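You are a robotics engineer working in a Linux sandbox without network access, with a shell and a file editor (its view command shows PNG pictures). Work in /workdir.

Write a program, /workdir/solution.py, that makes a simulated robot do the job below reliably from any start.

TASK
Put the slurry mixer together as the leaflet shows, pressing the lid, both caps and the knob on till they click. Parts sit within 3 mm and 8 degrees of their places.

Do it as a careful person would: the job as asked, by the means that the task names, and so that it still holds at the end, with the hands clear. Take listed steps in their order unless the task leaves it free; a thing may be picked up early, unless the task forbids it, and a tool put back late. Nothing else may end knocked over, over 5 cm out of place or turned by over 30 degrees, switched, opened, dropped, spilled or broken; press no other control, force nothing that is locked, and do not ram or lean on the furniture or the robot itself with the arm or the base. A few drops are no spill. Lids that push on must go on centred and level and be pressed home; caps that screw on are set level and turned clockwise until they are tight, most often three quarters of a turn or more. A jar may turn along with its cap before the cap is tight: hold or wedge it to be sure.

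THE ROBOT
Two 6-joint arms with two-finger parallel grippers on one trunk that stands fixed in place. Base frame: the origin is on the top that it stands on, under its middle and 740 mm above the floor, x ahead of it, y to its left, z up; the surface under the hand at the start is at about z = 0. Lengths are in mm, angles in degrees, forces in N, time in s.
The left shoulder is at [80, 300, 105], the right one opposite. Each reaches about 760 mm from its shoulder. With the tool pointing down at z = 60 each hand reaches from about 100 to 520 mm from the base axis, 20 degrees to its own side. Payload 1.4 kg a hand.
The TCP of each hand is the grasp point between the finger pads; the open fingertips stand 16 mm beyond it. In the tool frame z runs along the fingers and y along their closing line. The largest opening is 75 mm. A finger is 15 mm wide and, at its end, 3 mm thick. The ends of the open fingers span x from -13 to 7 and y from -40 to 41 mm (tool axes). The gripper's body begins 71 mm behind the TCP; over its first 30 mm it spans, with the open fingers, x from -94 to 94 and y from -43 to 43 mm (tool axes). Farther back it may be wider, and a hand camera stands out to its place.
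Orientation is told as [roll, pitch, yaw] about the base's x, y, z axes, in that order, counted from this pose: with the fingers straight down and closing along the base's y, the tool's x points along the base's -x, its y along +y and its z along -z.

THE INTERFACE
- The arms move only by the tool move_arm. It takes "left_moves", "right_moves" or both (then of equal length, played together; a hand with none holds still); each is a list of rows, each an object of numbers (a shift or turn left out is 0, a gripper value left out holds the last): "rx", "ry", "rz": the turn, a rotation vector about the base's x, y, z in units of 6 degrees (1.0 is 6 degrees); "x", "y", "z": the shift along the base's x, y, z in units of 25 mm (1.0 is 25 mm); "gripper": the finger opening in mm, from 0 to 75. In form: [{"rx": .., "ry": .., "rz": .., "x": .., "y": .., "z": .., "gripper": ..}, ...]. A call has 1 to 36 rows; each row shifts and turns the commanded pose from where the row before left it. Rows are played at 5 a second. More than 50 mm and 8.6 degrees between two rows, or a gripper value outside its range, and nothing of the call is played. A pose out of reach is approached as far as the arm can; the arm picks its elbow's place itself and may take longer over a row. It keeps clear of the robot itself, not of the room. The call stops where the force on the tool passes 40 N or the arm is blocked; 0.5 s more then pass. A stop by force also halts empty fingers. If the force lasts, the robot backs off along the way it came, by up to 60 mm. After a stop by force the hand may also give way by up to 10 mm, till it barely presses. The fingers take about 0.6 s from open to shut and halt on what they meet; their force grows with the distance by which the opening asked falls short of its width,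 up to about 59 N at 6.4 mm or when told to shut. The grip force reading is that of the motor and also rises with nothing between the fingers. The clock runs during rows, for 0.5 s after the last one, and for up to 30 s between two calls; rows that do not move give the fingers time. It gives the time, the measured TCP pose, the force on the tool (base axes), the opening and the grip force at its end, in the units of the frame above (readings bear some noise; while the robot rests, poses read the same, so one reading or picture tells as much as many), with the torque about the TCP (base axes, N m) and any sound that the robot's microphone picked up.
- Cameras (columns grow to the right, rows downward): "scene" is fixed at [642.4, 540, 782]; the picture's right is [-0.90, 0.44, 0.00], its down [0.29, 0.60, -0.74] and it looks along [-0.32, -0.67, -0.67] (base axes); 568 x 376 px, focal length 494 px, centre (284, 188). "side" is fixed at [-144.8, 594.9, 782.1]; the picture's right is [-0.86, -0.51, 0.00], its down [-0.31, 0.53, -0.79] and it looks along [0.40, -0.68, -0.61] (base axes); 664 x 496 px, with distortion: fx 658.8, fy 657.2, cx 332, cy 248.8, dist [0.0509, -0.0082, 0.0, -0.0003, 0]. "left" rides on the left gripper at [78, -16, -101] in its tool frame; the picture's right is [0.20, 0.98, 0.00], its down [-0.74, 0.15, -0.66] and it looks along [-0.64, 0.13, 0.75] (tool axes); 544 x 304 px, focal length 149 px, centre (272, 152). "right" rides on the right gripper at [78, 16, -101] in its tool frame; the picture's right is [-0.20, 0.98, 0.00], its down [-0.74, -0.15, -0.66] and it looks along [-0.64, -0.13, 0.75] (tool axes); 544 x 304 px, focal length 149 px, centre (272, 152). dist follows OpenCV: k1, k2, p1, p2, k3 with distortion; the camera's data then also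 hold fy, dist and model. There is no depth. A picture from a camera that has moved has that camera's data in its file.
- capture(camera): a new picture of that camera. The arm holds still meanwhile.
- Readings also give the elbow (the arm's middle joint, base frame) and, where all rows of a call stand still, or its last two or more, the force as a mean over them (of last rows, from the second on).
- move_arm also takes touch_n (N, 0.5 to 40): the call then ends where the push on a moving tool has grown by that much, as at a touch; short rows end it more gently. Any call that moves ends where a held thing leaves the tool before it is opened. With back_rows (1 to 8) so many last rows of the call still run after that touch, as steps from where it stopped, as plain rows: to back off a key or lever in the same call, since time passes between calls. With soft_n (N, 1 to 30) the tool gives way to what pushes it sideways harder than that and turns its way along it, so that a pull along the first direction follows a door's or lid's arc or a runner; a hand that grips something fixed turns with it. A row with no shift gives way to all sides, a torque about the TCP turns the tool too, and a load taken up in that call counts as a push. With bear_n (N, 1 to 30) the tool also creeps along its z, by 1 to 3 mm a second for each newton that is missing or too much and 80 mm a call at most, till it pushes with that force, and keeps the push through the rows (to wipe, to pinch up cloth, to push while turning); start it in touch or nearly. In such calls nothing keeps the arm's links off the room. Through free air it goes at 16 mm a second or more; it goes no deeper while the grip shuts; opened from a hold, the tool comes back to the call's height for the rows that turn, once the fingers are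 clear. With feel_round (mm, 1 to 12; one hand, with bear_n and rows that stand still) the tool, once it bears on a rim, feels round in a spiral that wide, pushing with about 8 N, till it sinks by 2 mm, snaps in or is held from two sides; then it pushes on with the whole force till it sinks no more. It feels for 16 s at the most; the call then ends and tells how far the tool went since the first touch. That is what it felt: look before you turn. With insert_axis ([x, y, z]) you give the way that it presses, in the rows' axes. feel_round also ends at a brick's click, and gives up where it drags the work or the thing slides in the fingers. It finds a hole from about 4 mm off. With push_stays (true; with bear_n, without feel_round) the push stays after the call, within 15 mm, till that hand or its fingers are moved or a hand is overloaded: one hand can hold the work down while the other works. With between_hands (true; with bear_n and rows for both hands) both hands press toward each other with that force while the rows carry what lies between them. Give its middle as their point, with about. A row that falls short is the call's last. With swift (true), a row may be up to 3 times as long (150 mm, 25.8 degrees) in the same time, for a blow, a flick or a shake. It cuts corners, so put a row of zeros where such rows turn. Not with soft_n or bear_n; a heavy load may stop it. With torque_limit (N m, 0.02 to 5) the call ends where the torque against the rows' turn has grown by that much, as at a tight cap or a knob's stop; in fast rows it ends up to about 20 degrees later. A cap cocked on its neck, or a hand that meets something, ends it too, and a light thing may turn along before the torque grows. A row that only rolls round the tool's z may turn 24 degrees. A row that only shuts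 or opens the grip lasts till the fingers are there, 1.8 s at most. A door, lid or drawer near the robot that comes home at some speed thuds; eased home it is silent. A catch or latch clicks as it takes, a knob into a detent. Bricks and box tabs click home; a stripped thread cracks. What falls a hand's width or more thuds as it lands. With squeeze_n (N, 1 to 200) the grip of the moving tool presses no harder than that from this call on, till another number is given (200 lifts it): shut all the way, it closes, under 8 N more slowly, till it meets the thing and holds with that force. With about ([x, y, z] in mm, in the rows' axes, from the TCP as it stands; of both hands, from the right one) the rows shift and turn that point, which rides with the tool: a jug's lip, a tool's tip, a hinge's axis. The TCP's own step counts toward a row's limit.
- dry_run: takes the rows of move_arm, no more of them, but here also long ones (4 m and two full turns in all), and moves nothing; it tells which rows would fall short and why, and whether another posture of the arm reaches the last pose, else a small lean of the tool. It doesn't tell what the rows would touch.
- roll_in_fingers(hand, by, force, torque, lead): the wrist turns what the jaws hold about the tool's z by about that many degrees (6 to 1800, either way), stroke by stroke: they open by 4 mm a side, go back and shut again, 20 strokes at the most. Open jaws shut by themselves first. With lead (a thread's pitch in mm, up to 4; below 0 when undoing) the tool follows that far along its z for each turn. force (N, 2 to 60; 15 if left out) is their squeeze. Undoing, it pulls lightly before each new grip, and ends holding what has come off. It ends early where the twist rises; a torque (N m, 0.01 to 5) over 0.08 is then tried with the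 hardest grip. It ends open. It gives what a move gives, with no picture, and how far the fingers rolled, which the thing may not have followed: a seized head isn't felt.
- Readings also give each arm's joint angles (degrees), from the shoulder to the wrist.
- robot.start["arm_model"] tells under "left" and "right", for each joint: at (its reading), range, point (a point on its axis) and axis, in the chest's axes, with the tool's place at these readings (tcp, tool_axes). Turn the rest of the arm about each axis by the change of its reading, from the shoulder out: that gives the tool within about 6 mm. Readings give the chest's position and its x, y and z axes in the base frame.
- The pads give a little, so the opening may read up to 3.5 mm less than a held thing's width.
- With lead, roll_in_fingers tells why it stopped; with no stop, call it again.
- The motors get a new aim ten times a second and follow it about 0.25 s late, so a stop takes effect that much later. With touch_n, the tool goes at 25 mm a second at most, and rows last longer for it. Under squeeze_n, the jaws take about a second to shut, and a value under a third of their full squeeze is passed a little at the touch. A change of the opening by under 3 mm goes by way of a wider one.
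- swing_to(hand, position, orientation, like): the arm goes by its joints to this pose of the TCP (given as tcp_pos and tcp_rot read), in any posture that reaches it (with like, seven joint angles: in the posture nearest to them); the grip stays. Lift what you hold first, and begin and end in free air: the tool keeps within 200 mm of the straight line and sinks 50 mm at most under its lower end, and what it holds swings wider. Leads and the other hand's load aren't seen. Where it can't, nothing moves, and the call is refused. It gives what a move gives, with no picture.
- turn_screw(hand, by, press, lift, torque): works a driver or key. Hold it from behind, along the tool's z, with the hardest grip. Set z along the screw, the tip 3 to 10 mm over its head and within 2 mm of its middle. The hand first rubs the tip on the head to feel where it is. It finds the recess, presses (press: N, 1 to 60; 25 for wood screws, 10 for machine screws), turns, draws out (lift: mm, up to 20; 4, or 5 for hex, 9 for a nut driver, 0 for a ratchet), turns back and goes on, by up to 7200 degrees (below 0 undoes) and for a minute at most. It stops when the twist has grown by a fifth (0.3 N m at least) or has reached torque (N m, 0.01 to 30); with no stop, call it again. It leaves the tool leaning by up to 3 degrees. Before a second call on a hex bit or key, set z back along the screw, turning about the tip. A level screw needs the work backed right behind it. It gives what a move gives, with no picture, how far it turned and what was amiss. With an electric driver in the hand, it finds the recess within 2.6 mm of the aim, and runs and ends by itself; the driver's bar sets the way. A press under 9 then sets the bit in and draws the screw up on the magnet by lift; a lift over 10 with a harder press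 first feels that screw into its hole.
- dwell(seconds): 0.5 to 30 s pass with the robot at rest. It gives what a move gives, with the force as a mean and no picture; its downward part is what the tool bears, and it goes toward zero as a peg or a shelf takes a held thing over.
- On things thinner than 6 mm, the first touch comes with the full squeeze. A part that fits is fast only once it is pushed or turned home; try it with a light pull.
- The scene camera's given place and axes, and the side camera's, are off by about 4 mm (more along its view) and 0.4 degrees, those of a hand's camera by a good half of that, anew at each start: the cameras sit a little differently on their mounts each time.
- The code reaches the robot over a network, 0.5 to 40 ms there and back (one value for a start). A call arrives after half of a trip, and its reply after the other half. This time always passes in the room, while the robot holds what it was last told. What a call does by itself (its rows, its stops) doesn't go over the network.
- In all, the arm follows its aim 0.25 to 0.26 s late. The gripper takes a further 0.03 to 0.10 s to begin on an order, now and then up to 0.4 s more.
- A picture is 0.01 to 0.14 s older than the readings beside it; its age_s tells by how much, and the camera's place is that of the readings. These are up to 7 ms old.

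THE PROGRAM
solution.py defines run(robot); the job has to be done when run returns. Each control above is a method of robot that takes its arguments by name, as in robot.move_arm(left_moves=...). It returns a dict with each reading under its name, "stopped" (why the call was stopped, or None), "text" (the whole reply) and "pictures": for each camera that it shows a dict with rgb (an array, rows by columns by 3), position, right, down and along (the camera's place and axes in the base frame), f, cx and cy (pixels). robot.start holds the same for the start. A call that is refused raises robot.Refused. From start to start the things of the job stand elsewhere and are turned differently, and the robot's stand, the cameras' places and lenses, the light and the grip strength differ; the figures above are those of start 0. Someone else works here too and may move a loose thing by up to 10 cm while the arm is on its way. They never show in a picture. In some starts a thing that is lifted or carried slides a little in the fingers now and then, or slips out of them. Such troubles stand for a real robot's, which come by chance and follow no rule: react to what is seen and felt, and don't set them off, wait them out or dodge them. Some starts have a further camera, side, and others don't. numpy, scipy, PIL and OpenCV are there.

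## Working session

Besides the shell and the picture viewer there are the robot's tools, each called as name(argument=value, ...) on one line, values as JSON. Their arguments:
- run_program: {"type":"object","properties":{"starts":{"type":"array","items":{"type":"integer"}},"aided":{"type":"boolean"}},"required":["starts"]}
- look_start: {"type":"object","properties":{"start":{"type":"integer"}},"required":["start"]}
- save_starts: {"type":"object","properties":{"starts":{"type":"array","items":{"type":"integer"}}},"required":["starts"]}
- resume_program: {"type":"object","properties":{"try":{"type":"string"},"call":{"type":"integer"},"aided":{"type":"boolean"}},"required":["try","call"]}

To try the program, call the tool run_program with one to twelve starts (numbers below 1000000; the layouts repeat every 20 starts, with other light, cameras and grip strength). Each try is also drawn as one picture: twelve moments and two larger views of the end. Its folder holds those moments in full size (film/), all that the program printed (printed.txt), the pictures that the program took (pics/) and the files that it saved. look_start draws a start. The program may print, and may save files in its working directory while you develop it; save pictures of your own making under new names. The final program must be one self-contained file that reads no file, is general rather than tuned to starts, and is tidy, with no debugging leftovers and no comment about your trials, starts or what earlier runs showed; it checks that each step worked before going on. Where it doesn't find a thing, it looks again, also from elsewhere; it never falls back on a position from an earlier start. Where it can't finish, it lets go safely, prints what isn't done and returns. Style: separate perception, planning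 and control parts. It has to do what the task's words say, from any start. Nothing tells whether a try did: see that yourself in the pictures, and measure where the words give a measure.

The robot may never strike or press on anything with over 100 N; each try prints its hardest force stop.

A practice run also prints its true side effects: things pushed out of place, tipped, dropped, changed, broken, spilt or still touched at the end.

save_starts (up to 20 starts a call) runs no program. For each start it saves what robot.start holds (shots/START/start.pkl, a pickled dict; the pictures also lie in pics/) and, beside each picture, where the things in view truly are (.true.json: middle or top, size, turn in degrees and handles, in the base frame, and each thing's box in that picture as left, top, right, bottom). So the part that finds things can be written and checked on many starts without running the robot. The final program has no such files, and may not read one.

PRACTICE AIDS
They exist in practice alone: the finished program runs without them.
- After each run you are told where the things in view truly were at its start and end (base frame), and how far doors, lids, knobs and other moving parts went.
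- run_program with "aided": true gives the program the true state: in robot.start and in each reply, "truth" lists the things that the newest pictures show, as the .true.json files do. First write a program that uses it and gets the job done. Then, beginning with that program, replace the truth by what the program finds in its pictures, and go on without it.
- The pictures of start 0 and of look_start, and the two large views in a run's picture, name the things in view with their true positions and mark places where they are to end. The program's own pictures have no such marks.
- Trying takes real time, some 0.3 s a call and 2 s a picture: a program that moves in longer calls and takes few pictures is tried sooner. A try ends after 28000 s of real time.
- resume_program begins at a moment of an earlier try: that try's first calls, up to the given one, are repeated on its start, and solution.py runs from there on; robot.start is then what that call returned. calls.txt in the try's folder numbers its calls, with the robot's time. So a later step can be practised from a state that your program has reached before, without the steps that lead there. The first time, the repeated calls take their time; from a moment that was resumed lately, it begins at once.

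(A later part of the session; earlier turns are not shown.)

```bash
cd /workdir && cat m/c_build.py m/d_view.py
```

```text
# ======================================================================
# Models: the robot
# ======================================================================

JOINTS = [0, 1, 3, 4, 5, 6]     # the readings list a seventh joint that these arms do not have
# Cuts through a finger in the tool's frame: z, least x, greatest x, thickness.
FINGER = np.array([(15, -4, 5, 2.5), (-8, -24, 7, 7), (-36, -46, 7, 18), (-50, -63, 7, 23),
                   (-63, -76, 7, 23)], float)


def hand_shape(opening):
    """What a hand hides from a camera."""
    hand = Shape()
    for side, cuts in itertools.product((1, -1), (FINGER[:2], FINGER[1:])):
        hand.solid([(x, side * (opening / 2 + y), z)
                    for z, back, front, thick in cuts for x in (back, front) for y in (0, thick)])
    hand.solid(list(itertools.product((-94, 6), (-43, 43), (-92, -63))))
    return hand.prism(30 * heading(np.arange(0, 360, 30)) - (44, 0, 0), -140, -92)


def hand_balls(opening, lens):
    """Balls (x, y, z, radius) in the tool's frame that fill a hand and its camera."""
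    balls = []
    for z in (14, 10, 5, -1, -8, -17, -27, -39, -53):
        back, front, thick = (np.interp(-z, -FINGER[:, 0], FINGER[:, k]) for k in (1, 2, 3))
        r = max(thick / 2, 2)
        for x, side in itertools.product(np.linspace(back + r, front - r, 5), (1, -1)):
            balls.append((x, side * (opening / 2 + r), z, r + 0.3))
    balls += [(x, y, -77, 17) for x in (-80, -56, -32, -8) for y in (-30, 0, 30)]
    balls += [(-44, 0, z, 32) for z in (-110, -140, -175)]
    camera = lens + (7, 0, -8)
    balls += [(*(camera + share * ((-44, 0, -128) - camera)), 8) for share in (0.2, 0.35, 0.5, 0.65)]
    return np.array(balls + [(*camera, 18)], float)


class Kinematics:
    """An arm as its motors see it. Joint angles and poses may come in stacks."""

    SQUARE = np.array([0, 0, 90, 90, 90, 0.0])      # upper arm upright, forearm level, fingers down

    def __init__(self, start, side):
        model, chest = start["arm_model"][side], np.round(start["chest position"])
        self.limits = np.array(model["range"], float)[JOINTS]
        self.zero = np.array(model["at"])[JOINTS]
        self.points = np.array(model["point"])[JOINTS] + chest
        self.axes = unit(np.array(model["axis"])[JOINTS])
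        square = self.links(self.SQUARE)
        self.zero = self.SQUARE
        self.tool = pose(apply(square[5], model["tcp"] + chest), FINGERS_DOWN)
        self.axes = np.array([link[:3, :3] @ axis for link, axis in zip(square, self.axes)]).round()
        self.points = np.array([apply(link, point) for link, point in zip(square, self.points)]).round()
        self.points[4:] = (*self.points[3, :2], self.points[4, 2])
        self.foot = self.points[0] * (1, 1, 0)

    def links(self, q):
        """How each of the six links has moved from the reference posture."""
        turns = rot((np.asarray(q, float) - self.zero)[..., None] * self.axes)
        links = pose(self.points - np.einsum("...jab,jb->...ja", turns, self.points), turns)
        for j in range(1, 6):
            links[..., j, :, :] = links[..., j - 1, :, :] @ links[..., j, :, :]
        return links

    def forward(self, q):
        return self.links(q)[..., 5, :, :] @ self.tool

    def backward(self, tool):
        """Joint angles with the elbow up; not a number where the pose is out of reach."""
        shoulder, elbow, fore, wrist = self.points[1:5] - self.foot
        at = apply(tool, apply(inverse(self.tool), self.points[4])) - self.foot
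        swing = bearing(at)
        m = rot(np.multiply.outer(-swing, UP)) @ tool[..., :3, :3] @ FINGERS_DOWN
        pitch = np.arctan2(m[..., 0, 2], m[..., 2, 2])
        lean, roll = -np.arcsin(m[..., 1, 2].clip(-1, 1)), np.arctan2(m[..., 1, 0], m[..., 1, 1])
        out = norm(at[..., :2], axis=-1) - shoulder[0] + norm(fore - wrist) * np.sin(pitch)
        up = at[..., 2] - shoulder[2] + norm(fore - wrist) * np.cos(pitch)
        a, b, c = norm(elbow - shoulder), norm(fore - elbow), np.hypot(out, up)
        with np.errstate(invalid="ignore"):
            lift = np.arctan2(out, up) - np.arccos((a * a + c * c - b * b) / (2 * a * c))
            bend = np.arccos((c * c - a * a - b * b) / (2 * a * b)) - np.arccos((fore - elbow)[2] / b)
        turns = np.stack([np.radians(swing), lift, bend, pitch - lift - bend, lean, roll], -1)
        return self.zero + np.degrees(turns) * self.axes.sum(1)

    def room(self, q):
        """Degrees to the nearest joint limit."""
        room = np.minimum(q - self.limits[:, 0], self.limits[:, 1] - q).min(-1)
        return np.nan_to_num(room, nan=-99.0)

    def levers(self, q, point):
        """How a point that rides on the hand moves with each joint, in mm per radian."""
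        links = self.links(q)
        return np.array([np.cross(link[:3, :3] @ axis, point - apply(link, at))
                         for link, axis, at in zip(links, self.axes, self.points)])


class Unknown:
    """Numbers to be estimated, each expected within its sigma of zero."""

    def __init__(self, sigma):
        self.sigma = np.maximum(np.array(sigma, float), 1e-3)
        self.value = np.zeros(len(self.sigma))


class ArmModel:
    """Where an arm truly is, given its readings and what pictures have told of their errors."""

    def __init__(self, start, side):
        self.side = side
        self.kinematics = Kinematics(start, side)
        self.base_error = Unknown([7, 7, 7, 1.3, 1.3, 1.3])
        self.joint_error = Unknown([1.5] * 6)
        self.sag = Unknown([0.5] * 3)
        self.mount_error = Unknown([2, 2, 2, 0.3, 0.3, 0.3])
        self.errors = [self.base_error, self.joint_error, self.sag, self.mount_error]
        self.posture = None
        self.read(start)
        self.mount = inverse(self.kinematics.forward(self.q)) @ camera_pose(start["pictures"][side])

    @property
    def q(self):
        return self.posture.q

    @property
    def opening(self):
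        return self.posture.opening

    def read(self, reply):
        turn = Rotation.from_euler("xyz", reply[self.side + "_tcp_rot"], degrees=True).as_matrix()
        q = self.kinematics.backward(pose(reply[self.side + "_tcp_pos"], turn @ FINGERS_DOWN))
        self.posture = Posture(self, q, reply[self.side + "_gripper_width"])

    def read_picture(self, picture):
        q = self.kinematics.backward(camera_pose(picture) @ inverse(self.mount))
        self.posture = Posture(self, q, self.opening)

    def frame(self):
        return self.posture.frame()

    def unknowns(self):
        return self.posture.unknowns()

    def _base(self):
        foot = pose(self.kinematics.foot)
        return foot @ twist(self.base_error.value) @ inverse(foot)

    def _slip(self, q):
        """True minus read joint angles: a fixed part, and the give under the links' weight."""
        pitch = np.radians(np.cumsum((q - Kinematics.SQUARE)[..., 1:4], -1))
        hand = -0.4 * np.sin(pitch[..., 2])
        fore = hand + np.cos(pitch[..., 1] - 0.24)
        slip = np.zeros(np.shape(q)) + self.joint_error.value
        slip[..., 1:4] += np.stack([fore + 1.6 * np.sin(pitch[..., 0]), fore, 3 * hand], -1) * self.sag.value
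        return slip

    def links(self, q):
        return self._base() @ self.kinematics.links(q + self._slip(q))

    def pose_at(self, q):
        return self.links(q)[..., 5, :, :] @ self.kinematics.tool

    def joints_for(self, tool):
        q = self.kinematics.backward(inverse(self._base()) @ tool)
        return q - self._slip(q - self._slip(q))


class Posture:
    """A hand at one moment. The joints have some play that the readings do not show."""

    def __init__(self, arm, q, opening):
        self.arm, self.q, self.opening = arm, q, opening
        self.play = Unknown([0.15, 0.04, 0.05, 0.1, 0.15, 0.1])

    def frame(self):
        return self.arm.pose_at(self.q + self.play.value)

    def unknowns(self):
        return self.arm.errors + [self.play]


def camera_pose(picture):
    axes = np.array([picture[k] for k in ("right", "down", "along")], float).T
    return pose(picture["position"], Rotation.from_matrix(axes).as_matrix())


# ======================================================================
# Perception: pictures, and fitting shapes to their edges
# ======================================================================

WORK_AREA = np.array([(30.0, -520.0), (570.0, 230.0)])      # corners of the table part that is searched


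class Thing:
    """A part and its pose: origin, then a small unknown shift, then the way it lies there."""

    def __init__(self, kind):
        self.kind, self.shape = kind, kind.shape
        self.put(np.eye(4), np.zeros(6))

    def put(self, origin, sigma, parent=None, lie=np.eye(4)):
        self.origin, self.shift, self.parent, self.lie = origin, Unknown(sigma), parent, lie
        return self

    def loosen(self, sigma):
        """Take the present estimate as the expected pose, from which it may have moved by sigma."""
        return self.put(self.origin @ twist(self.shift.value), sigma, self.parent, self.lie)

    def local(self, shift=None):
        return self.origin @ twist(self.shift.value if shift is None else shift) @ self.lie

    def frame(self, shift=None):
        return self.parent.frame() @ self.local(shift) if self.parent else self.local(shift)

    def unknowns(self):
        return [self.shift] + (self.parent.unknowns() if self.parent else [])

    @property
    def position(self):
        return self.frame()[:3, 3]


def on_table(shift, turn):
    return [shift, shift, 0, 0, 0, turn]


def sample(image, uv):
    """Bilinear samples of an image at an array of pixel places; zero outside it."""
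    if not uv.size:
        return np.zeros(uv.shape[:-1] + image.shape[2:], np.float32)
    flat = np.ascontiguousarray(uv, np.float32).reshape(-1, uv.shape[-2], 2)
    return cv2.remap(image, flat, None, cv2.INTER_LINEAR).reshape(uv.shape[:-1] + image.shape[2:])


def slopes(rgb):
    smooth = cv2.GaussianBlur(rgb, (0, 0), 0.5)
    return cv2.Scharr(smooth, cv2.CV_32F, 1, 0) / 32, cv2.Scharr(smooth, cv2.CV_32F, 0, 1) / 32


def grain_of(slope_x, slope_y, faint):
    """Edge directions as double-angle vectors: of length one on clear edges, zero on plain ground."""
    mean = np.full((1, 3), 1 / 3)
    xx, yy, xy = (cv2.transform(p, mean) for p in (slope_x ** 2, slope_y ** 2, slope_x * slope_y))
    return np.dstack([xx - yy, 2 * xy]) / (xx + yy + faint ** 2)[..., None]


def doubled(normals):
    x, y = normals[..., 0], normals[..., 1]
    return np.stack([x * x - y * y, 2 * x * y], -1)


class View:
    """One picture of a hand's camera."""

    def __init__(self, arm, picture, other_arm):
        arm.read_picture(picture)
        self.arm, self.posture = arm, arm.posture
        self.hands = [(hand_shape(a.opening), a.posture) for a in (arm, other_arm)]
        self.rgb = np.asarray(picture["rgb"]).astype(np.float32)
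        self.size = np.array(self.rgb.shape[1::-1])
        self.focal = picture["f"]
        self.centre = np.array([picture["cx"], picture["cy"]]) - 0.5
        self.slope_x, self.slope_y = slopes(self.rgb)
        self.grain = grain_of(self.slope_x, self.slope_y, 5.0)
        self.open = self._beside_hand()
        self.hsv = cv2.cvtColor(self.rgb / self._table_colour(), cv2.COLOR_RGB2HSV)

    def _beside_hand(self):
        mask = np.ones(self.rgb.shape[:2], np.float32)
        for *_, corners in self.hands[0][0].solids:
            uv = self.project(apply(self.posture.frame(), corners)).clip(-9999, 9999)
            cv2.fillConvexPoly(mask, cv2.convexHull(uv.astype(np.int32)), 0.0)
        return cv2.erode(mask, np.ones((7, 7)), borderValue=0)

    def _table_colour(self):
        spots = np.stack(np.meshgrid(*np.linspace(*WORK_AREA, 60)[8:-8].T, 0), -1).reshape(-1, 3)
        uv = self.project(spots)
        colours = sample(self.rgb, uv[sample(self.open, uv) > 0.99])
        if len(colours) < 50:
            colours = self.rgb[self.open > 0][::50]
        greyest = np.argsort(np.ptp(colours, axis=1) / (colours.max(1) + 1))[:len(colours) * 3 // 4]
        return np.median(colours[greyest], 0).clip(1)

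    def frame(self):
        return self.posture.frame() @ self.arm.mount @ twist(self.arm.mount_error.value)

    def unknowns(self):
        return self.posture.unknowns()

    def pixels(self, points):
        """Pixel places of points that are given in the camera's frame."""
        return points[..., :2] / np.maximum(points[..., 2:], 0.01) * self.focal + self.centre

    def project(self, points):
        return self.pixels(apply(inverse(self.frame()), points))

    def on_level(self, uv, z):
        """Where the rays of pixels meet a level plane, and how far off that is along the view."""
        camera = self.frame()
        rays = np.c_[(uv - self.centre) / self.focal, np.ones(len(uv))] @ camera[:3, :3].T
        depth = (z - camera[2, 3]) / np.minimum(rays[:, 2], -1e-6)
        return camera[:3, 3] + rays * depth[:, None], depth

    def painted(self, paint):
        low, high = zip(*paint)
        return cv2.inRange(self.hsv, np.array(low, float), np.array(high, float)).astype(np.float32) / 255

    def shows(self, points, things=()):
        """Which points are in the picture and not behind a hand or one of these things."""
        camera = self.frame()
        uv = self.pixels(apply(inverse(camera), points))
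        shown = np.all((uv > 3) & (uv < self.size - 4), -1)
        for shape, link, margin in [(t.shape, t, -0.35) for t in things] + [(*h, 1.0) for h in self.hands]:
            if shown.any():
                into = inverse(link.frame())
                shown[shown] = ~shape.hides(apply(into, points[shown]), apply(into, camera[:3, 3]), margin)
        return shown

    def outline(self, thing, others=()):
        """A thing's visible edge points, in its own frame, and their normals in the picture."""
        frame = thing.frame()
        seen = inverse(self.frame()) @ frame
        eye = inverse(seen)[:3, 3]
        points, along, keep = thing.shape.edges_from(eye)
        keep &= abs(np.sum(along * unit(points - eye), 1)) < 0.99
        near = [t for t in others if t is not thing and norm((t.position - frame[:3, 3])[:2]) < 130]
        keep[keep] = self.shows(apply(frame, points[keep]), [thing] + near)
        points, along = points[keep], along[keep]
        step = self.pixels(apply(seen, points + 0.1 * along)) - self.pixels(apply(seen, points))
        return points, unit(step[:, ::-1] * [1, -1])

    def nearest_edges(self, uv, normals, reach):
        """For each point, the likeliest edge along its normal, and how clear that edge is."""
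        steps = np.arange(-reach - 0.5, reach + 0.51, 0.5)
        across = normals[:, None]
        at = uv[:, None] + steps[:, None] * across
        slope = sample(self.slope_x, at) * across[..., :1] + sample(self.slope_y, at) * across[..., 1:]
        profile = cv2.GaussianBlur(np.sqrt(np.mean(slope ** 2, -1)), (3, 1), 0.8)
        before, middle, after = profile[:, :-2], profile[:, 1:-1], profile[:, 2:]
        peaks = (middle > before) & (middle >= after)
        merit = peaks * np.sqrt(middle) * np.exp(-0.5 * (steps[1:-1] / (0.7 * reach)) ** 2)
        best = (np.arange(len(uv)), merit.argmax(1))
        bend = np.minimum(before[best] + after[best] - 2 * middle[best], -1e-6)
        offset = steps[1:-1][best[1]] + 0.25 * np.clip((before[best] - after[best]) / bend, -1, 1)
        strength = middle[best] * peaks[best]
        return uv + offset[:, None] * normals, strength ** 2 / (strength ** 2 + 5.0 ** 2)

    def detail(self, points):
        """Pixels per millimetre at these points."""
        return self.focal / apply(inverse(self.frame()), points)[..., 2].clip(100)


# Points of a thing, and the pixels at which they were seen. Only the distance along the normal counts.
Sighting = namedtuple("Sighting", "view thing points pixels normals weights")


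def sensitivity(link, free):
    """How a thing or a camera moves (shift and turn about the base's origin) per sigma of each unknown."""
    back, own, columns = inverse(link.frame()), link.unknowns(), []
    for unknown in free:
        for k, sigma in enumerate(unknown.sigma):
            moved = np.eye(4)
            if unknown in own:
                unknown.value[k] += 1e-3 * sigma
                moved = link.frame() @ back
                unknown.value[k] -= 1e-3 * sigma
            columns.append([*moved[:3, 3], moved[2, 1], moved[0, 2], moved[1, 0]])
    return np.array(columns).T / 1e-3


def solve(sightings, free, tolerance):
    """Robust least squares: set the free unknowns so that the sightings agree."""
    links = {link for s in sightings for link in (s.view, s.thing)}
    moves = {link: sensitivity(link, free) for link in links}
    for _ in range(4):
        frames = {link: link.frame() for link in links}
        pull = -np.concatenate([u.value / u.sigma for u in free])
        stiffness = np.eye(len(pull))
        for s in sightings:
            points = apply(frames[s.thing], s.points)
            seen = apply(inverse(frames[s.view]), points)
            miss = np.sum((s.pixels - s.view.pixels(seen)) * s.normals, 1)
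            rows = np.c_[s.normals, -np.sum(s.normals * seen[:, :2], 1) / seen[:, 2]]
            rows = rows * s.view.focal / seen[:, 2:] @ frames[s.view][:3, :3].T
            rows = np.c_[rows, np.cross(points, rows)]
            weighted = rows.T * s.weights / (1 + (miss / tolerance) ** 2) ** 2
            relative = moves[s.thing] - moves[s.view]
            stiffness += relative.T @ (weighted @ rows) @ relative
            pull += relative.T @ (weighted @ miss)
        step = np.linalg.solve(stiffness, pull)
        for unknown, part in zip(free, np.split(step, np.cumsum([len(u.sigma) for u in free]))):
            unknown.value += part * unknown.sigma


def adjust(views, things, free, others=(), reaches=(2.5, 2.0, 1.5)):
    """Draw the outlines of things onto the edges in the pictures."""
    for reach in reaches:
        sightings = []
        for view, thing in itertools.product(views, things):
            points, normals = view.outline(thing, {*things, *others})
            if len(points) >= 5:
                placed = apply(thing.frame(), points)
                pixels, clear = view.nearest_edges(view.project(placed), normals, reach)
                weights = 4 * clear * view.detail(placed).clip(max=1) ** 2
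                sightings.append(Sighting(view, thing, points, pixels, normals, weights))
        solve(sightings, free, reach / 2.5)


def edge_match(views, thing, outlines, shifts):
    """How well a thing's outlines lie on edges, for a stack of shifts: from 0 (chance) to 1."""
    frames, total, count = thing.frame(shifts), 0.0, 3.0
    for view, (points, normals) in zip(views, outlines):
        if len(points):
            weights = view.detail(apply(frames[0], points)) ** 2
            grain = sample(view.grain, view.pixels(apply(inverse(view.frame()) @ frames, points)))
            total = total + grain.reshape(len(frames), -1) @ (doubled(normals) * weights[:, None]).ravel()
            count += weights.sum()
    return np.zeros(len(frames)) + total / count


def paint_match(views, thing, shifts, others=()):
    """The share of a thing's core that shows its paint, for a stack of shifts."""
    cores, total, count = apply(thing.frame(shifts), thing.kind.core), 0.0, 0.05
    for view in views:
        weights = view.shows(cores[0], [t for t in others if t is not thing]) * view.detail(cores[0]) ** 2
        if weights.any():
            total = total + sample(view.painted(thing.kind.paint), view.project(cores)) @ weights
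            count += weights.sum()
    return np.zeros(len(cores)) + total / count


def likeness(views, thing, others=(), shifts=None):
    """How much the pictures look as if the thing were there."""
    stack = thing.shift.value[None] if shifts is None else shifts
    edges = edge_match(views, thing, [view.outline(thing, others) for view in views], stack)
    scores = edges * (0.25 + 0.75 * np.minimum(paint_match(views, thing, stack, others) / 0.7, 1))
    return scores[0] if shifts is None else scores


def search(views, thing, others=(), count=400):
    """Try poses all over the thing's uncertainty, closing in on the likeliest."""
    random = np.random.default_rng(0)
    shift = thing.shift
    best = np.array([shift.value, np.zeros(6)])
    for spread in (1.0, 0.5, 0.25, 0.1):
        tries = best[random.integers(len(best), size=count)]
        tries = np.r_[best, tries + random.normal(size=(count, 6)) * shift.sigma * spread]
        scores = likeness(views, thing, others, tries) - 0.004 * np.sum((tries / shift.sigma) ** 2, 1)
        best = tries[np.argsort(-scores)[:8]]
        shift.value = best[0].copy()


def fit(views, thing, others=(), count=400):
    """Find a thing near where it is expected, and tell how well it then matches."""
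    search(views, thing, others, count)
    adjust(views, [thing], [thing.shift], others, (2.0, 1.5))
    return likeness(views, thing, others)
```

```bash
cd /workdir && cat m/e_find.py m/g_plan.py m/h_control.py m/z_dev.py
```

```text
# ======================================================================
# Perception: finding things on the table
# ======================================================================

def patches(view, kind):
    """Pixel and rough place of each patch of colour that could be this part."""
    _, _, boxes, middles = cv2.connectedComponentsWithStats(view.painted(kind.paint).astype(np.uint8))
    places, depths = view.on_level(middles, kind.core[0, 2])
    width = 2 * kind.shape.tubes[0][3]
    for (x, y, w, h, area), uv, place, depth in list(zip(boxes, middles, places, depths))[1:]:
        whole = view.open[y:y + h, x:x + w].min() > 0
        size = np.sqrt(area * depth / norm(place - view.frame()[:3, 3])) * depth / view.focal / width
        if whole and 0.55 < size < 1.1 + kind.height / 80 and np.all((place[:2] > WORK_AREA[0]) & (place[:2] < WORK_AREA[1])):
            yield uv, place


def calibrate_roughly(views):
    """Take the largest errors out of the arm models, with the brightly coloured parts as marks."""
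    marks, candidates = [], {}
    for kind in (LID, KNOB, SPOUT_CAP, SPACER):
        found = [(view, uv, place) for view in views for uv, place in patches(view, kind)]
        if len(found) >= 3:
            places = np.array([place for *_, place in found])
            closeness = np.exp(-(cdist(places, places) / 30) ** 2)
            crowd = [sum(other is view and norm(p - place) < 100 for other, _, p in found)
                     for view, _, place in found]
            middle = places[np.argmax(closeness @ (1 / np.array(crowd) ** 2))]
            marks.append(Thing(kind).put(pose(middle), [30, 30, 1, 0, 0, 0]))
            candidates[marks[-1]] = found
    free = [mark.shift for mark in marks] + [e for arm in {v.arm: 0 for v in views} for e in arm.errors]
    for tolerance in (20, 10, 5, 3, 2):
        sightings = []
        for mark, view in itertools.product(marks, views):
            pixels = [uv for seen_in, uv, _ in candidates[mark] if seen_in is view]
            if pixels:
                uv = min(pixels, key=lambda p: norm(p - view.project(mark.position)))
                weight = 0.3 if mark.kind is LID else 1.0
                sightings.append(Sighting(view, mark, np.zeros((2, 3)), uv, np.eye(2), weight))
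        solve(sightings, free, tolerance)


class Sweep:
    """Many pictures laid onto level planes. Edges that truly lie at a plane's height add up there."""

    CELL = 1.5
    RIM = 110       # cells of padding, enough for the longest part

    def __init__(self, views, area=WORK_AREA):
        self.views, self.corner = views, area[0]
        xs, ys = (np.arange(low, high, self.CELL) for low, high in area.T)
        self.grid = np.stack(np.meshgrid(xs, ys, 0.0), -1)[:, :, 0].astype(np.float32)
        self.layers = {}

    def layer(self, z):
        if z not in self.layers:
            total, count = 0.0, 0.03
            for view in self.views:
                seen = cv2.transform(self.grid, (inverse(view.frame()) @ pose(z * UP))[:3])
                uv = view.pixels(seen).astype(np.float32)
                weight = sample(view.open, uv) * (view.focal / seen[..., 2].clip(150)) ** 2
                total = total + grain_of(*slopes(sample(view.rgb, uv)), 4.0) * weight[..., None]
                count = count + weight[..., None]
            rim = (self.RIM, self.RIM)
            self.layers[z] = np.pad((total / count).astype(np.float32), (rim, rim, (0, 0)))
        return self.layers[z]

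    def match(self, shape, frame):
        """For every cell, how well the level edges of a shape match when it is moved there."""
        eye = apply(inverse(frame), 1e4 * UP)
        points, along, keep = shape.edges_from(eye)
        points, along = apply(frame, points), along @ frame[:3, :3].T
        keep = np.flatnonzero(keep & (abs(along[:, 2]) < 0.5))
        rows, columns = self.grid.shape[:2]
        total = np.zeros((rows, columns), np.float32)
        for point, direction in zip(points[keep], -doubled(unit(along[keep, :2]))):
            x, y = np.round(point[:2] / self.CELL).astype(int) + self.RIM
            layer = self.layer(1 + 2.25 * round((point[2] - 1) / 2.25))
            total += cv2.transform(layer[y:y + rows, x:x + columns], direction[None])
        return total / len(keep)

    def guesses(self, kind, lie, count):
        """The likeliest poses for a part that lies this way."""
        period = kind.period if abs(lie[2, 2]) > 0.99 else 360
        yaws = np.arange(0, max(period, 1), 3.0 if kind is SHAFT else 6.0)
        scores = np.array([self.match(kind.shape, upright((0, 0, 0), yaw) @ lie) for yaw in yaws])
        best = scores.max(0)
        peaks = np.argwhere(best >= cv2.dilate(best, np.ones((7, 7))))
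        for row, column in peaks[np.argsort(-best[tuple(peaks.T)])[:count]]:
            yield upright(self.grid[row, column], yaws[scores[:, row, column].argmax()])

    def find(self, kind, others, lies=(np.eye(4),)):
        """The best match for a part where none of the others is, and its likeness."""
        guesses = [Thing(kind).put(origin, on_table(1.5, 5), lie=lie)
                   for lie in lies for origin in self.guesses(kind, lie, 25)]
        guesses = [g for g in guesses if not any(overlap(g, other) for other in others)]
        guesses.sort(key=lambda g: -likeness(best_views(self.views, g, 4), g))
        results = [(fit(best_views(self.views, g, 6), g, others, 100), g) for g in guesses[:3]]
        return max(results, key=lambda result: result[0], default=(0.0, None))


def overlap(thing, other):
    core = apply(inverse(other.frame()) @ thing.frame(), thing.kind.core)
    return other.shape.distance(core).min() < 0


def best_views(views, thing, count):
    core = apply(thing.frame(), thing.kind.core)
    return sorted(views, key=lambda v: -sample(v.open, v.project(core)) @ v.detail(core))[:count]


# ======================================================================
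# Planning: free space, paths, grasps and viewpoints
# ======================================================================

MAST = Shape().bulk(50, 0, 85).bulk(16, 0, 2000)        # the camera post on the base's origin
PAD = np.array([-2.0, 0.0, 10.0])                       # where fingertips hold a part, in the tool's frame


def gap_to_bar(points, start, end):
    bar = (end - start)[..., None, :]
    points = points - start[..., None, :]
    share = (np.sum(points * bar, -1) / np.sum(bar * bar, -1)).clip(0, 1)
    return norm(points - share[..., None] * bar, axis=-1)


def arm_balls(arm, q, tool_balls):
    """Centres and radii of balls that fill the hand (these first) and the arm, for a stack of postures."""
    links = arm.links(q)
    _, shoulder, elbow, fore, wrist, _ = arm.kinematics.points
    centres = np.concatenate([apply(links[:, 5] @ arm.kinematics.tool, tool_balls[:, :3]),
                              apply(links[:, 3], [wrist + (58, 0, 0)]),
                              apply(links[:, 2], np.linspace(fore, elbow + (50, 0, 60), 5)),
                              apply(links[:, 1], np.linspace(elbow, shoulder, 6))], 1)
    return centres, np.r_[tool_balls[:, 3], [42.0] * 12]


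class Space:
    """The room that an arm has, with the things and the other arm where they now are."""

    def __init__(self, scene, arm, opening=None, ignore=(), other_at=None):
        self.arm, self.fence = arm, scene.fence
        other = scene.other(arm)
        self.hand = hand_balls(arm.opening if opening is None else opening, arm.mount[:3, 3])
        things = [t for t in scene.things if t not in ignore]
        self.obstacles = [(t.shape, inverse(t.frame())) for t in things if t.parent is not arm]
        loads = [np.c_[apply(t.local(), t.shape.samples[::3, :3]), abs(t.shape.samples[::3, 6]) * 0]
                 for t in things if t.parent is arm]
        self.balls = np.concatenate([self.hand, *loads])
        other_at = other.q[None] if other_at is None else other_at
        centres, radii = arm_balls(other, other_at, hand_balls(other.opening, other.mount[:3, 3]))
        self.other = centres.reshape(-1, 3), np.tile(radii, len(other_at))

    def clearance(self, q):
        """Distance to the nearest thing, for a stack of postures; -99 where the robot itself is in the way."""
        result = np.full(len(q), -99.0)
        able = self.arm.kinematics.room(q) > 2.5
        if not able.any():
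            return result
        centres, radii = arm_balls(self.arm, q[able], self.balls)
        hand, foot = centres[:, :len(self.hand)], self.arm.kinematics.foot
        body = np.minimum(gap_to_bar(hand, centres[:, -1], centres[:, -6]), gap_to_bar(hand, foot, foot + 110 * UP))
        robot = (body - self.hand[:, 3]).min(1) - 50
        robot = np.minimum(robot, (MAST.distance(centres) - radii).min(1) - 4)
        for k in np.flatnonzero(cdist(centres[:, 0], self.other[0]).min(1) < 300):
            apart = cdist(centres[k], self.other[0]) - radii[:, None] - self.other[1]
            robot[k] = min(robot[k], apart.min() - 22)
        centres, radii = centres[:, :-6], radii[:-6]
        gaps = [(self.fence - centres[..., 0]) * 0.87 + centres[..., 2] * 0.5,
                np.where(radii > 5, centres[..., 2], centres[..., 2] * 2 + 25)]
        gaps += [shape.distance(apply(into, centres)) for shape, into in self.obstacles]
        result[able] = np.where(robot > 0, (np.min(gaps, 0) - radii).min(1), -99)
        return result

    def slack(self, path, margin):
        """By how much a path keeps more than the margin, which shrinks toward ends that are near things."""
        gaps = self.clearance(path)
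        tips = self.arm.pose_at(path)[:, :3, 3]
        needs = [max(gaps[end], 0) - 2 + 0.15 * norm(tips - tips[end], axis=1) for end in (0, -1)]
        leaving = np.minimum.accumulate(gaps < 0) & (norm(tips - tips[0], axis=1) < 25)
        return np.min(gaps - np.minimum(np.min(needs, 0), margin), where=~leaving, initial=99)

    def paths(self, goal):
        """Free paths from where the arm is, the shortest first."""
        random, start = np.random.default_rng(0), self.arm.q
        lift = np.array([0, -0.25, -1, 0, 0, 0])
        routes = [[start, goal]]
        for a, b in itertools.product((0, 8, 16, 28, 42, 60), repeat=2):
            routes.append([start, start + a * lift, goal + b * lift, goal])
        for _ in range(120):
            vias = [end + random.uniform(0, 60) * lift + random.normal(size=6) * (8, 10, 6, 12, 12, 25)
                    for end in (start, goal)]
            routes.append([start, *np.clip(vias, *(self.arm.kinematics.limits + (4, -4)).T), goal])
        routes.sort(key=lambda route: norm(np.diff(route, axis=0), axis=1).sum())
        for margin, route in itertools.product((28, 14), routes):
            legs = [np.linspace(a, b, int(norm((b - a) * (1, 1, 1, 0.7, 0.6, 0.4)) / 2) + 2)
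                    for a, b in zip(route, route[1:])]
            path = np.concatenate(legs)
            if self.slack(np.r_[path[::5], path[-1:]], margin) > 0 and self.slack(path, margin) > 0:
                yield path


def grasps_of(kind):
    """Hand poses in a part's frame, and their tilts."""
    yaws, tilts = (a.ravel() for a in np.meshgrid(np.arange(0, 360, 7.5), np.arange(-25, 56, 5)))
    across = abs(wrap(yaws, 180))       # zero when the fingers close along the part's y
    if kind is SHAFT:
        keep = yaws % 90 == 0
    elif kind is BEATER:
        keep = abs(yaws % 90 - 45) <= 15
    elif kind is CRANK:
        keep = across <= 30
    else:
        keep = across >= 0
    frames = hand_pose((0, 0, 0), yaws[keep], tilts[keep]) @ pose(-PAD)
    tips = apply(frames, [(FINGER[0, 1], 0, 16), (FINGER[0, 2], 0, 16)])[..., 2].min(1)
    return raised(frames, kind.waist[0] + 2.5 - tips), tilts[keep]


def ease(space, frames, lifts):
    """How comfortably the hand can stand at each of these poses and at some heights above them."""
    arm, scores = space.arm, []
    for lift in lifts:
        q = arm.joints_for(raised(frames, lift))
        gap, room = space.clearance(q), arm.kinematics.room(q)
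        strain = abs(np.nan_to_num(q[:, 4:] - (90, 0))) @ (0.06, 0.02)
        scores.append(np.where(gap > 1, 1.5 * gap.clip(max=12) + 0.6 * room.clip(max=12) - strain, -np.inf))
    return np.min(scores, 0)


def viewpoints(space, points, beside=None, distance=170):
    """Postures from which the hand's camera sees these points well, the best first.

    With `beside`, a camera's place, the view is wanted across that camera's line of sight.
    """
    arm, middle, random, count = space.arm, np.mean(points, 0), np.random.default_rng(0), 6000
    toward, dip = random.uniform(0, 360, count), random.uniform(*((15, 40) if beside is not None else (45, 75)), count)
    far = distance * random.uniform(0.9, 1.6, count)
    eyes = middle + far[:, None] * (np.outer(heading(dip)[:, 1], UP) - heading(toward) * heading(dip)[:, :1])
    frames = hand_pose(eyes, toward + random.uniform(-65, 65, count), random.uniform(-5, 45, count))
    frames = frames @ pose(-arm.mount[:3, 3])
    seen = apply(inverse(frames @ arm.mount), points)
    right, down = np.moveaxis(seen[..., :2] / seen[..., 2:].clip(1), -1, 0)
    shown = np.all((abs(right) < 1.45) & (abs(down) < 0.85) & (down < 0.9 * abs(right) - 0.4), 1)
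    q = arm.joints_for(frames)
    cost = far / distance + 0.002 * abs(q - arm.q).max(1)
    if beside is not None:
        cost += 0.01 * abs(abs(wrap(toward - bearing(middle - beside), 180)) - 75)
    picks = np.flatnonzero(shown & (arm.kinematics.room(q) > 4))
    picks = picks[np.argsort(cost[picks])]
    for first in range(0, len(picks), 30):
        batch = q[picks[first:first + 30]]
        yield from batch[(space.clearance(batch) > 25) & (arm.pose_at(batch)[:, 2, 3] > 85)]


# ======================================================================
# Control: moving an arm whose joints stick
# ======================================================================

class Arm:
    """Drives one arm along paths of joint angles.

    A joint only moves once its command leads it by a band of about a degree. The driver
    keeps track of the command, learns the bands and leads each joint by its own.
    """

    ROWS = 36
    SHAKE = np.array([1.0, 1.9, -2.2, 2.3, 2.2, 1.8])
    STIFFNESS = np.array([80, 80, 80, 10, 10, 10]) * 1000.0     # N mm per radian

    def __init__(self, robot, model):
        self.robot, self.model, self.side = robot, model, model.side
        self.kinematics = model.kinematics
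        self.command = model.q.copy()
        self.band = np.array([0.35, 1.2, 1.1, 1.15, 1.05, 0.78])
        self.middle = np.array([0.0, -0.1, -0.3, 0.1, 0.0, 0.0])
        self.reply = robot.start
        self.sounds = []

    def _rows(self, commands):
        poses = self.kinematics.forward(np.array([self.command, *commands]))
        steps = difference(poses[:-1], poses[1:]) / (25, 25, 25, 6, 6, 6)
        return [dict(zip(("x", "y", "z", "rx", "ry", "rz"), map(float, step))) for step in steps]

    def play(self, commands, opening=None, **options):
        commands = np.clip(commands, *(self.kinematics.limits + (0.7, -0.7)).T)
        for first in range(0, len(commands), self.ROWS):
            part = commands[first:first + self.ROWS]
            rows = self._rows(part)
            if opening is not None and first == 0:
                rows[0]["gripper"] = float(opening)
            self.reply = self.robot.move_arm(**{self.side + "_moves": rows}, **options)
            self.model.read(self.reply)
            self.command = part[-1]
            self.sounds += [line for line in self.reply["text"].split("\n") if "click" in line]
            if self.reply["stopped"] or "out of reach" in self.reply["text"]:
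                self.command = self.model.q + self.middle
                raise Setback(self.reply["stopped"] or f"the {self.side} arm fell short")

    def allows(self, path):
        """Whether the robot itself would let the arm take this path."""
        picks = np.linspace(0, len(path) - 1, min(len(path), self.ROWS)).round().astype(int)
        return "fall short" not in self.robot.dry_run(**{self.side + "_moves": self._rows(path[picks])})["text"]

    def glide(self, path, pace=22.0, opening=None, hold=3):
        """Follow a path from where the arm is, by pace mm a row at most, gently at both ends."""
        path = np.array([self.model.q, *path])
        steps = difference(*(self.kinematics.forward(part) for part in (path[:-1], path[1:])))
        lengths = np.max([norm(steps[:, :3], axis=1), 4 * norm(steps[:, 3:], axis=1),
                          2 * abs(np.diff(path, axis=0)).max(1)], 0)
        way = np.r_[0, np.cumsum(lengths + 1e-9)]
        count = int(way[-1] / pace) + 5
        speeds = np.min([np.arange(1, count + 1) / 3, np.arange(count, 0, -1) / 5, np.ones(count)], 0)
        marks = np.r_[0, np.cumsum(speeds)] / speeds.sum() * way[-1]
        goals = np.array([np.interp(marks, way, joint) for joint in path.T]).T
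        leads = np.clip(np.diff(goals, axis=0) / speeds[:, None] * speeds.sum() / 0.25, -1, 1)
        commands = list(goals[1:] + self.middle + leads * self.band)
        self.play(commands + commands[-1:] * hold + [path[-1] + self.middle], opening)
        short = path[-1] - self.model.q
        telling = (abs(path[-1] - path[0]) > 1.5) & (abs(leads[-1]) == 1) & (abs(short).max() < 0.9)
        self.middle += 0.25 * short * telling
        self.band += 0.2 * short * leads[-1] * telling

    def settle(self, q, within=0.8, tries=3):
        """Come to rest exactly at q, by shaking the joints about it less and less."""
        swings = np.linspace(0.8, 0.2, 32) * (-1) ** (np.arange(32) // 2)
        for _ in range(tries):
            self.play(q + self.middle + np.outer([0, *swings, 0], self.SHAKE))
            self.middle += np.clip(q - self.model.q, -0.8, 0.8) * 0.9
            if self.miss(q) < within:
                break

    def miss(self, q):
        """How far the fingertips are from where they would be at q."""
        return norm(difference(self.kinematics.forward(q), self.kinematics.forward(self.model.q))[:3])

    def grip(self, opening, force=200):
        self.play([self.command] * 4, opening, squeeze_n=force)
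        return self.model.opening




import pickle as _pickle, time as _time, re as _re, os as _os
np.set_printoptions(precision=2, suppress=True, linewidth=200)
class Recorder:
    def __init__(s, robot):
        s._r = robot; s.start = robot.start; s.Refused = robot.Refused; s.log = [('start', {}, robot.start)]
    def __getattr__(s, name):
        def call(**kw):
            try: o = getattr(s._r, name)(**kw)
            except s.Refused as e:
                s.log.append((name, kw, {'refused': str(e)})); raise
            s.log.append((name, kw, o)); return o
        return call
_NOTES = []
def _note(*a):
    _NOTES.append('%d %s' % (len(_REC.log) - 1, ' '.join('%.2f' % x if isinstance(x, float) else str(x) for x in a)))
def _truth(name):
    for _, _, o in _REC.log[::-1][:1]:
        return [(t['centre'], t['yaw'], t['tilt'], t['foot_top_z']) for t in o.get('truth', []) if t['name'].endswith(name)]
_run = run
def run(robot):
    global _REC
    _REC = Recorder(robot)
    try: _run(_REC)
    finally:
        _pickle.dump(_REC.log, open('log.pkl', 'wb')); open('notes.txt', 'w').write('\n'.join(_NOTES) + '\n')
```

```bash
cd /workdir && cat lib.py mont.py t11.py src/q1.py src/q2.py
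```

```text
import os;os.environ["OMP_NUM_THREADS"]=os.environ["OPENBLAS_NUM_THREADS"]="1"
import sys,glob,pickle,json,time
from mont import *
for f in sorted(glob.glob('/workdir/m/[a-y]_*.py')): exec(compile(open(f).read(),f,'exec'))
cv2.setNumThreads(1)
np.set_printoptions(precision=2,suppress=True,linewidth=200)
def start(s): return pickle.load(open(f'shots/{s}/start.pkl','rb'))
def truth(s): return json.load(open(f'shots/{s}/pics/000_scene.true.json'))['things']
def draw(v,things,s=3,box=None,hands=False):
    im=cv2.resize((255*(v.rgb[...,::-1]/255)**.8).astype('u1'),None,fx=s,fy=s,interpolation=cv2.INTER_CUBIC)
    for t in things:
        for u in v.project(apply(t.frame(),v.outline(t,things)[0])): cv2.circle(im,tuple(((u+.5)*s-.5).round().astype(int).tolist()),1 if s>2 else 0,(0,0,255),-1)
    if hands:
        for sh,l in v.hands:
            for *_,c in sh.solids:
                uv=(v.project(apply(l.frame(),c)).clip(-3000,3000)+.5)*s
                cv2.polylines(im,[cv2.convexHull(uv.astype('i4'))],True,(0,255,0))
    if box is not None:
        c,r=box;u=np.clip(v.project(np.array(c,float)),r,v.size-r);x,y=((u-r)*s).astype(int);im=im[y:y+int(2*r*s),x:x+int(2*r*s)]
    return im
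TK=[JUG,STAND,BEATER,SPACER,BEATER,BUSH,CRANK,LID,SHAFT_CAP,KNOB,SPOUT_CAP]
def tposes(T):
    out=[]
    for k,t in zip(TK,T):
        c=np.array(t['centre'])*[1,1,0]
        if k is JUG or k is CRANK: c=c-20*heading(t['yaw'])
        out.append((k,c,t['yaw']))
    return out
def logviews(run,n=99):
    L=pickle.load(open(run+'/log.pkl','rb'));S=L[0][2];A={h:ArmModel(S,h) for h in('left','right')};V=[]
    for name,kw,o in L[1:]:
        if name=='move_arm': A['left' if 'left_moves' in kw else 'right'].read(o)
        if name=='capture' and kw['camera'] in A and len(V)<n:
            h=kw['camera'];V.append(View(A[h],o['pictures'][h],A['left' if h=='right' else 'right']))
    return S,A,V
def rigid(P,Q):
    P=np.array(P)[:,:2];Q=np.array(Q)[:,:2];w=np.ones(len(P))
    for i in range(10):
        p=w@P/w.sum();q=w@Q/w.sum();a=np.angle(np.sum(w*((Q-q)@[1,1j])*np.conj((P-p)@[1,1j])));T=upright((*q,0),np.degrees(a))@pose((*-p,0))
        r=apply(T,np.c_[P,0*w])[:,:2]-Q;w=1/(1+norm(r,axis=1)**2)
    return T,r
import sys,cv2,numpy as np
def mont(files,out,cols=2,scale=1,labels=None):
    ims=[cv2.imread(f) if isinstance(f,str) else f for f in files]
    ims=[cv2.resize(i,None,fx=scale,fy=scale,interpolation=cv2.INTER_CUBIC) for i in ims]
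    h=max(i.shape[0] for i in ims);w=max(i.shape[1] for i in ims)
    rows=(len(ims)+cols-1)//cols
    M=np.zeros((rows*h,cols*w,3),np.uint8)
    for k,i in enumerate(ims):
        r,c=divmod(k,cols);M[r*h:r*h+i.shape[0],c*w:c*w+i.shape[1]]=i
        l=labels[k] if labels else (files[k][-28:] if isinstance(files[k],str) else str(k))
        cv2.putText(M,str(l),(c*w+3,r*h+12),0,0.4,(0,255,255),1)
    cv2.imwrite(out,M)
if __name__=='__main__':
    mont(sys.argv[4:],sys.argv[1],int(sys.argv[2]),float(sys.argv[3]))
def plot(series,size=(420,320),title=''):
    im=np.full((size[1],size[0],3),255,np.uint8)
    X=np.concatenate([s[0] for s in series]);Y=np.concatenate([s[1] for s in series])
    x0,x1,y0,y1=X.min(),X.max()+1e-9,Y.min(),Y.max()+1e-9
    cols=[(200,0,0),(0,0,200),(0,150,0),(0,150,200),(150,0,150),(0,0,0)]
    for k,s in enumerate(series):
        P=np.c_[20+(np.array(s[0])-x0)/(x1-x0)*(size[0]-40),size[1]-20-(np.array(s[1])-y0)/(y1-y0)*(size[1]-50)].astype(np.int32)
        if len(s)<3: cv2.polylines(im,[P],False,cols[k%6],1)
        for p in P: cv2.circle(im,tuple(map(int,p)),2,cols[k%6],-1)
    cv2.putText(im,f'{title} x {x0:.2f}..{x1:.2f} y {y0:.2f}..{y1:.2f}',(25,14),0,.45,(0,0,0),1)
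    return im
def crop(im,x0,y0,x1,y1,s=4,gamma=1,grid=20):
    if isinstance(im,str): im=cv2.imread(im)
    c=cv2.resize(im[y0:y1,x0:x1],None,fx=s,fy=s,interpolation=cv2.INTER_CUBIC)
    c=(255*(c/255.)**gamma).astype(np.uint8)
    if grid:
        for x in range((x0//grid+1)*grid,x1,grid):
            cv2.putText(c,str(x),(int((x-x0+.5)*s)-10,24),0,.35,(0,255,0),1)
            for y in range((y0//grid+1)*grid,y1,grid):
                cv2.circle(c,(int((x-x0+.5)*s),int((y-y0+.5)*s)),1,(0,255,0),-1)
        for y in range((y0//grid+1)*grid,y1,grid): cv2.putText(c,str(y),(0,int((y-y0+.5)*s)+4),0,.35,(0,255,0),1)
    return c
from lib import *
for run in sys.argv[1:]:
    t0=time.time();S,A,V=logviews(run);TP=tposes(S['truth'])
    calibrate_roughly(V);t1=time.time()
    rough=[v.frame() for v in V]
    things=[];sc=[]
    errs=[e for a in A.values() for e in a.errors]+[v.posture.play for v in V]
    for kinds in ([LID,KNOB,SPOUT_CAP,SPACER,STAND,BEATER,BEATER],[JUG,SHAFT_CAP,BUSH,CRANK]):
        sw=Sweep(V)
        for k in kinds:
            s,t=sw.find(k,things);things.append(t.loosen(on_table(5,10)));sc.append(s)
        adjust(V,things,errs+[t.shift for t in things],reaches=(4,3,2,1.5))
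    Q=[min([p for p in TP if p[0] is t.kind],key=lambda p:norm(p[1]-t.position)) for t in things]
    T,r=rigid([t.position for t in things],[q[1] for q in Q])
    d=np.array([difference(f,v.frame()) for f,v in zip(rough,V)])
    print(run,'t %.0f %.0f'%(t1-t0,time.time()-t1),'gauge',T[:2,3],round(yaw_of(T),1),'rough',d.mean(0),d.std(0))
    sw=Sweep(V) if os.environ.get('ALT') else None
    for t,s,q,e in zip(things,sc,Q,r):
        print('  %-12s %.2f %.2f'%(t.kind.name,s,likeness(best_views(V,t,6),t,things)),e,round(wrap(yaw_of(T@t.frame())-q[2],t.kind.period or 1e-9),1),'alt %.2f'%sw.find(t.kind,things)[0] if sw else '')
    for a in A.values(): print(*[e.value for e in a.errors])
mont([draw(v,things,1) for v in V],'v/a.png',3)
PARKED = np.array([0, -20, 95, 70, 90, 0.0])
SURVEY = {
    "left": [(20, -5, 88, 84, 90, -60), (35, 20, 58, 84, 100, -90), (52, 5, 76, 80, 100, -100), (50, 28, 52, 70, 80, -30),
             (58, 20, 58, 84, 90, 40), (45, -5, 88, 84, 90, 0)],
    "right": [(-10, -5, 88, 84, 90, 0), (-20, -5, 88, 84, 90, -110), (-20, 20, 58, 84, 100, -70), (5, 33, 41, 84, 85, -90),
              (20, -5, 88, 84, 100, -112), (25, -20, 100, 78, 90, -40), (10, 20, 58, 84, 90, 10), (35, 25, 52, 84, 80, -30),
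              (58, -5, 88, 84, 95, -20), (50, 28, 52, 70, 90, 60), (35, 33, 41, 84, 100, 105),
              (55, 10, 70, 84, 80, 112), (25, -5, 88, 84, 80, 112)]}
def run(robot):
    arms={h:Arm(robot,ArmModel(robot.start,h)) for h in ('left','right')}
    for a in arms.values():
        T=a.model.frame();up=hand_pose(T[:3,3]*(1,1,0)+235*UP,0,24)
        a.glide(np.r_[a.model.joints_for(between(T,up,np.linspace(0,1,8))),[PARKED]]);a.grip(0)
    for h,a in arms.items():
        for q in SURVEY[h]+[PARKED]:
            path=np.linspace(a.model.q,q,20)
            if not a.allows(path): print('no',q);continue
            a.glide(path);_note(h,a.model.q-q,a.miss(np.array(q,float)));robot.capture(camera=h)
    _note(a.band,a.middle)
    rng=np.random.default_rng(0)
    for k in range(4):
        b=rng.uniform(0,50);T=hand_pose(a.kinematics.foot+rng.uniform(260,400)*heading(b)+205*UP,b+rng.uniform(-20,20),35)
        path=a.model.joints_for(raised(T,np.linspace(35,0,5)))
        a.glide(np.linspace(a.model.q,path[0],20));m=[a.miss(path[0])]
        a.glide(path,pace=4);m.append(a.miss(path[-1]));_note('down',a.model.q-path[-1],difference(T,a.model.frame()))
        a.glide(path[-1:],pace=4);m.append(a.miss(path[-1]));_note('again',a.model.q-path[-1],difference(T,a.model.frame()))
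        for i in range(2): a.settle(path[-1],tries=1);m.append(a.miss(path[-1]))
        print(np.array(m))
def run(robot):
    a=Arm(robot,ArmModel(robot.start,'right'));m=a.model
    T=m.frame();up=hand_pose(T[:3,3]*(1,1,0)+235*UP,0,24)
    a.glide(m.joints_for(between(T,up,np.linspace(0,1,8))))
    rng=np.random.default_rng(0);W=np.array([0,0,0,1,1,0.])
    for r in (260,380):
        T=hand_pose(a.kinematics.foot+r*heading(-5)+175*UP,-5,24)
        a.glide(np.linspace(m.q,m.joints_for(T),20));a.settle(m.joints_for(T),tries=1)
        for name,sw in [('d32',[0,*(np.linspace(0.8, 0.2, 32) * (-1) ** (np.arange(32) // 2)),0]),('d16',[0,*(np.linspace(0.85, 0.35, 16) * (-1) ** (np.arange(16) // 2)),0]),
              ('f20',[0,*(np.linspace(1.3, 0.4, 20) * (-1) ** (np.arange(20))),0]),('back',[-1,-1,-1,0,.5,.5,.5,.5,.5,.5,0]),('slow',[-1,-1,-1,0,.1,.2,.3,.4,.45,.5,.5,.5,.5,.5,0])]:
            E=[]
            for k in range(6):
                q=m.q+rng.uniform(-.4,.4,6)*W
                a.play(q+a.middle+np.outer(sw,a.SHAKE*W));E.append(np.r_[m.q-q,difference(m.pose_at(q),m.frame())[:3]])
            _note(r,name,np.mean(E,0),np.std(E,0,ddof=1))
        for name in ('glide','arc'):
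            E=[]
            for k in range(4):
                a.glide([m.joints_for(raised(T,12))]);a.glide([m.joints_for(T)],pace=3);T0=m.frame()
                if name=='glide': q=m.joints_for(raised(T0,-7))
                else: q=m.q+np.array([0,np.degrees(7/r),0,0,0,0])
                a.glide([q],pace=1.5);_note(r,name,m.q-q,difference(m.pose_at(q),m.frame())[:3])
```

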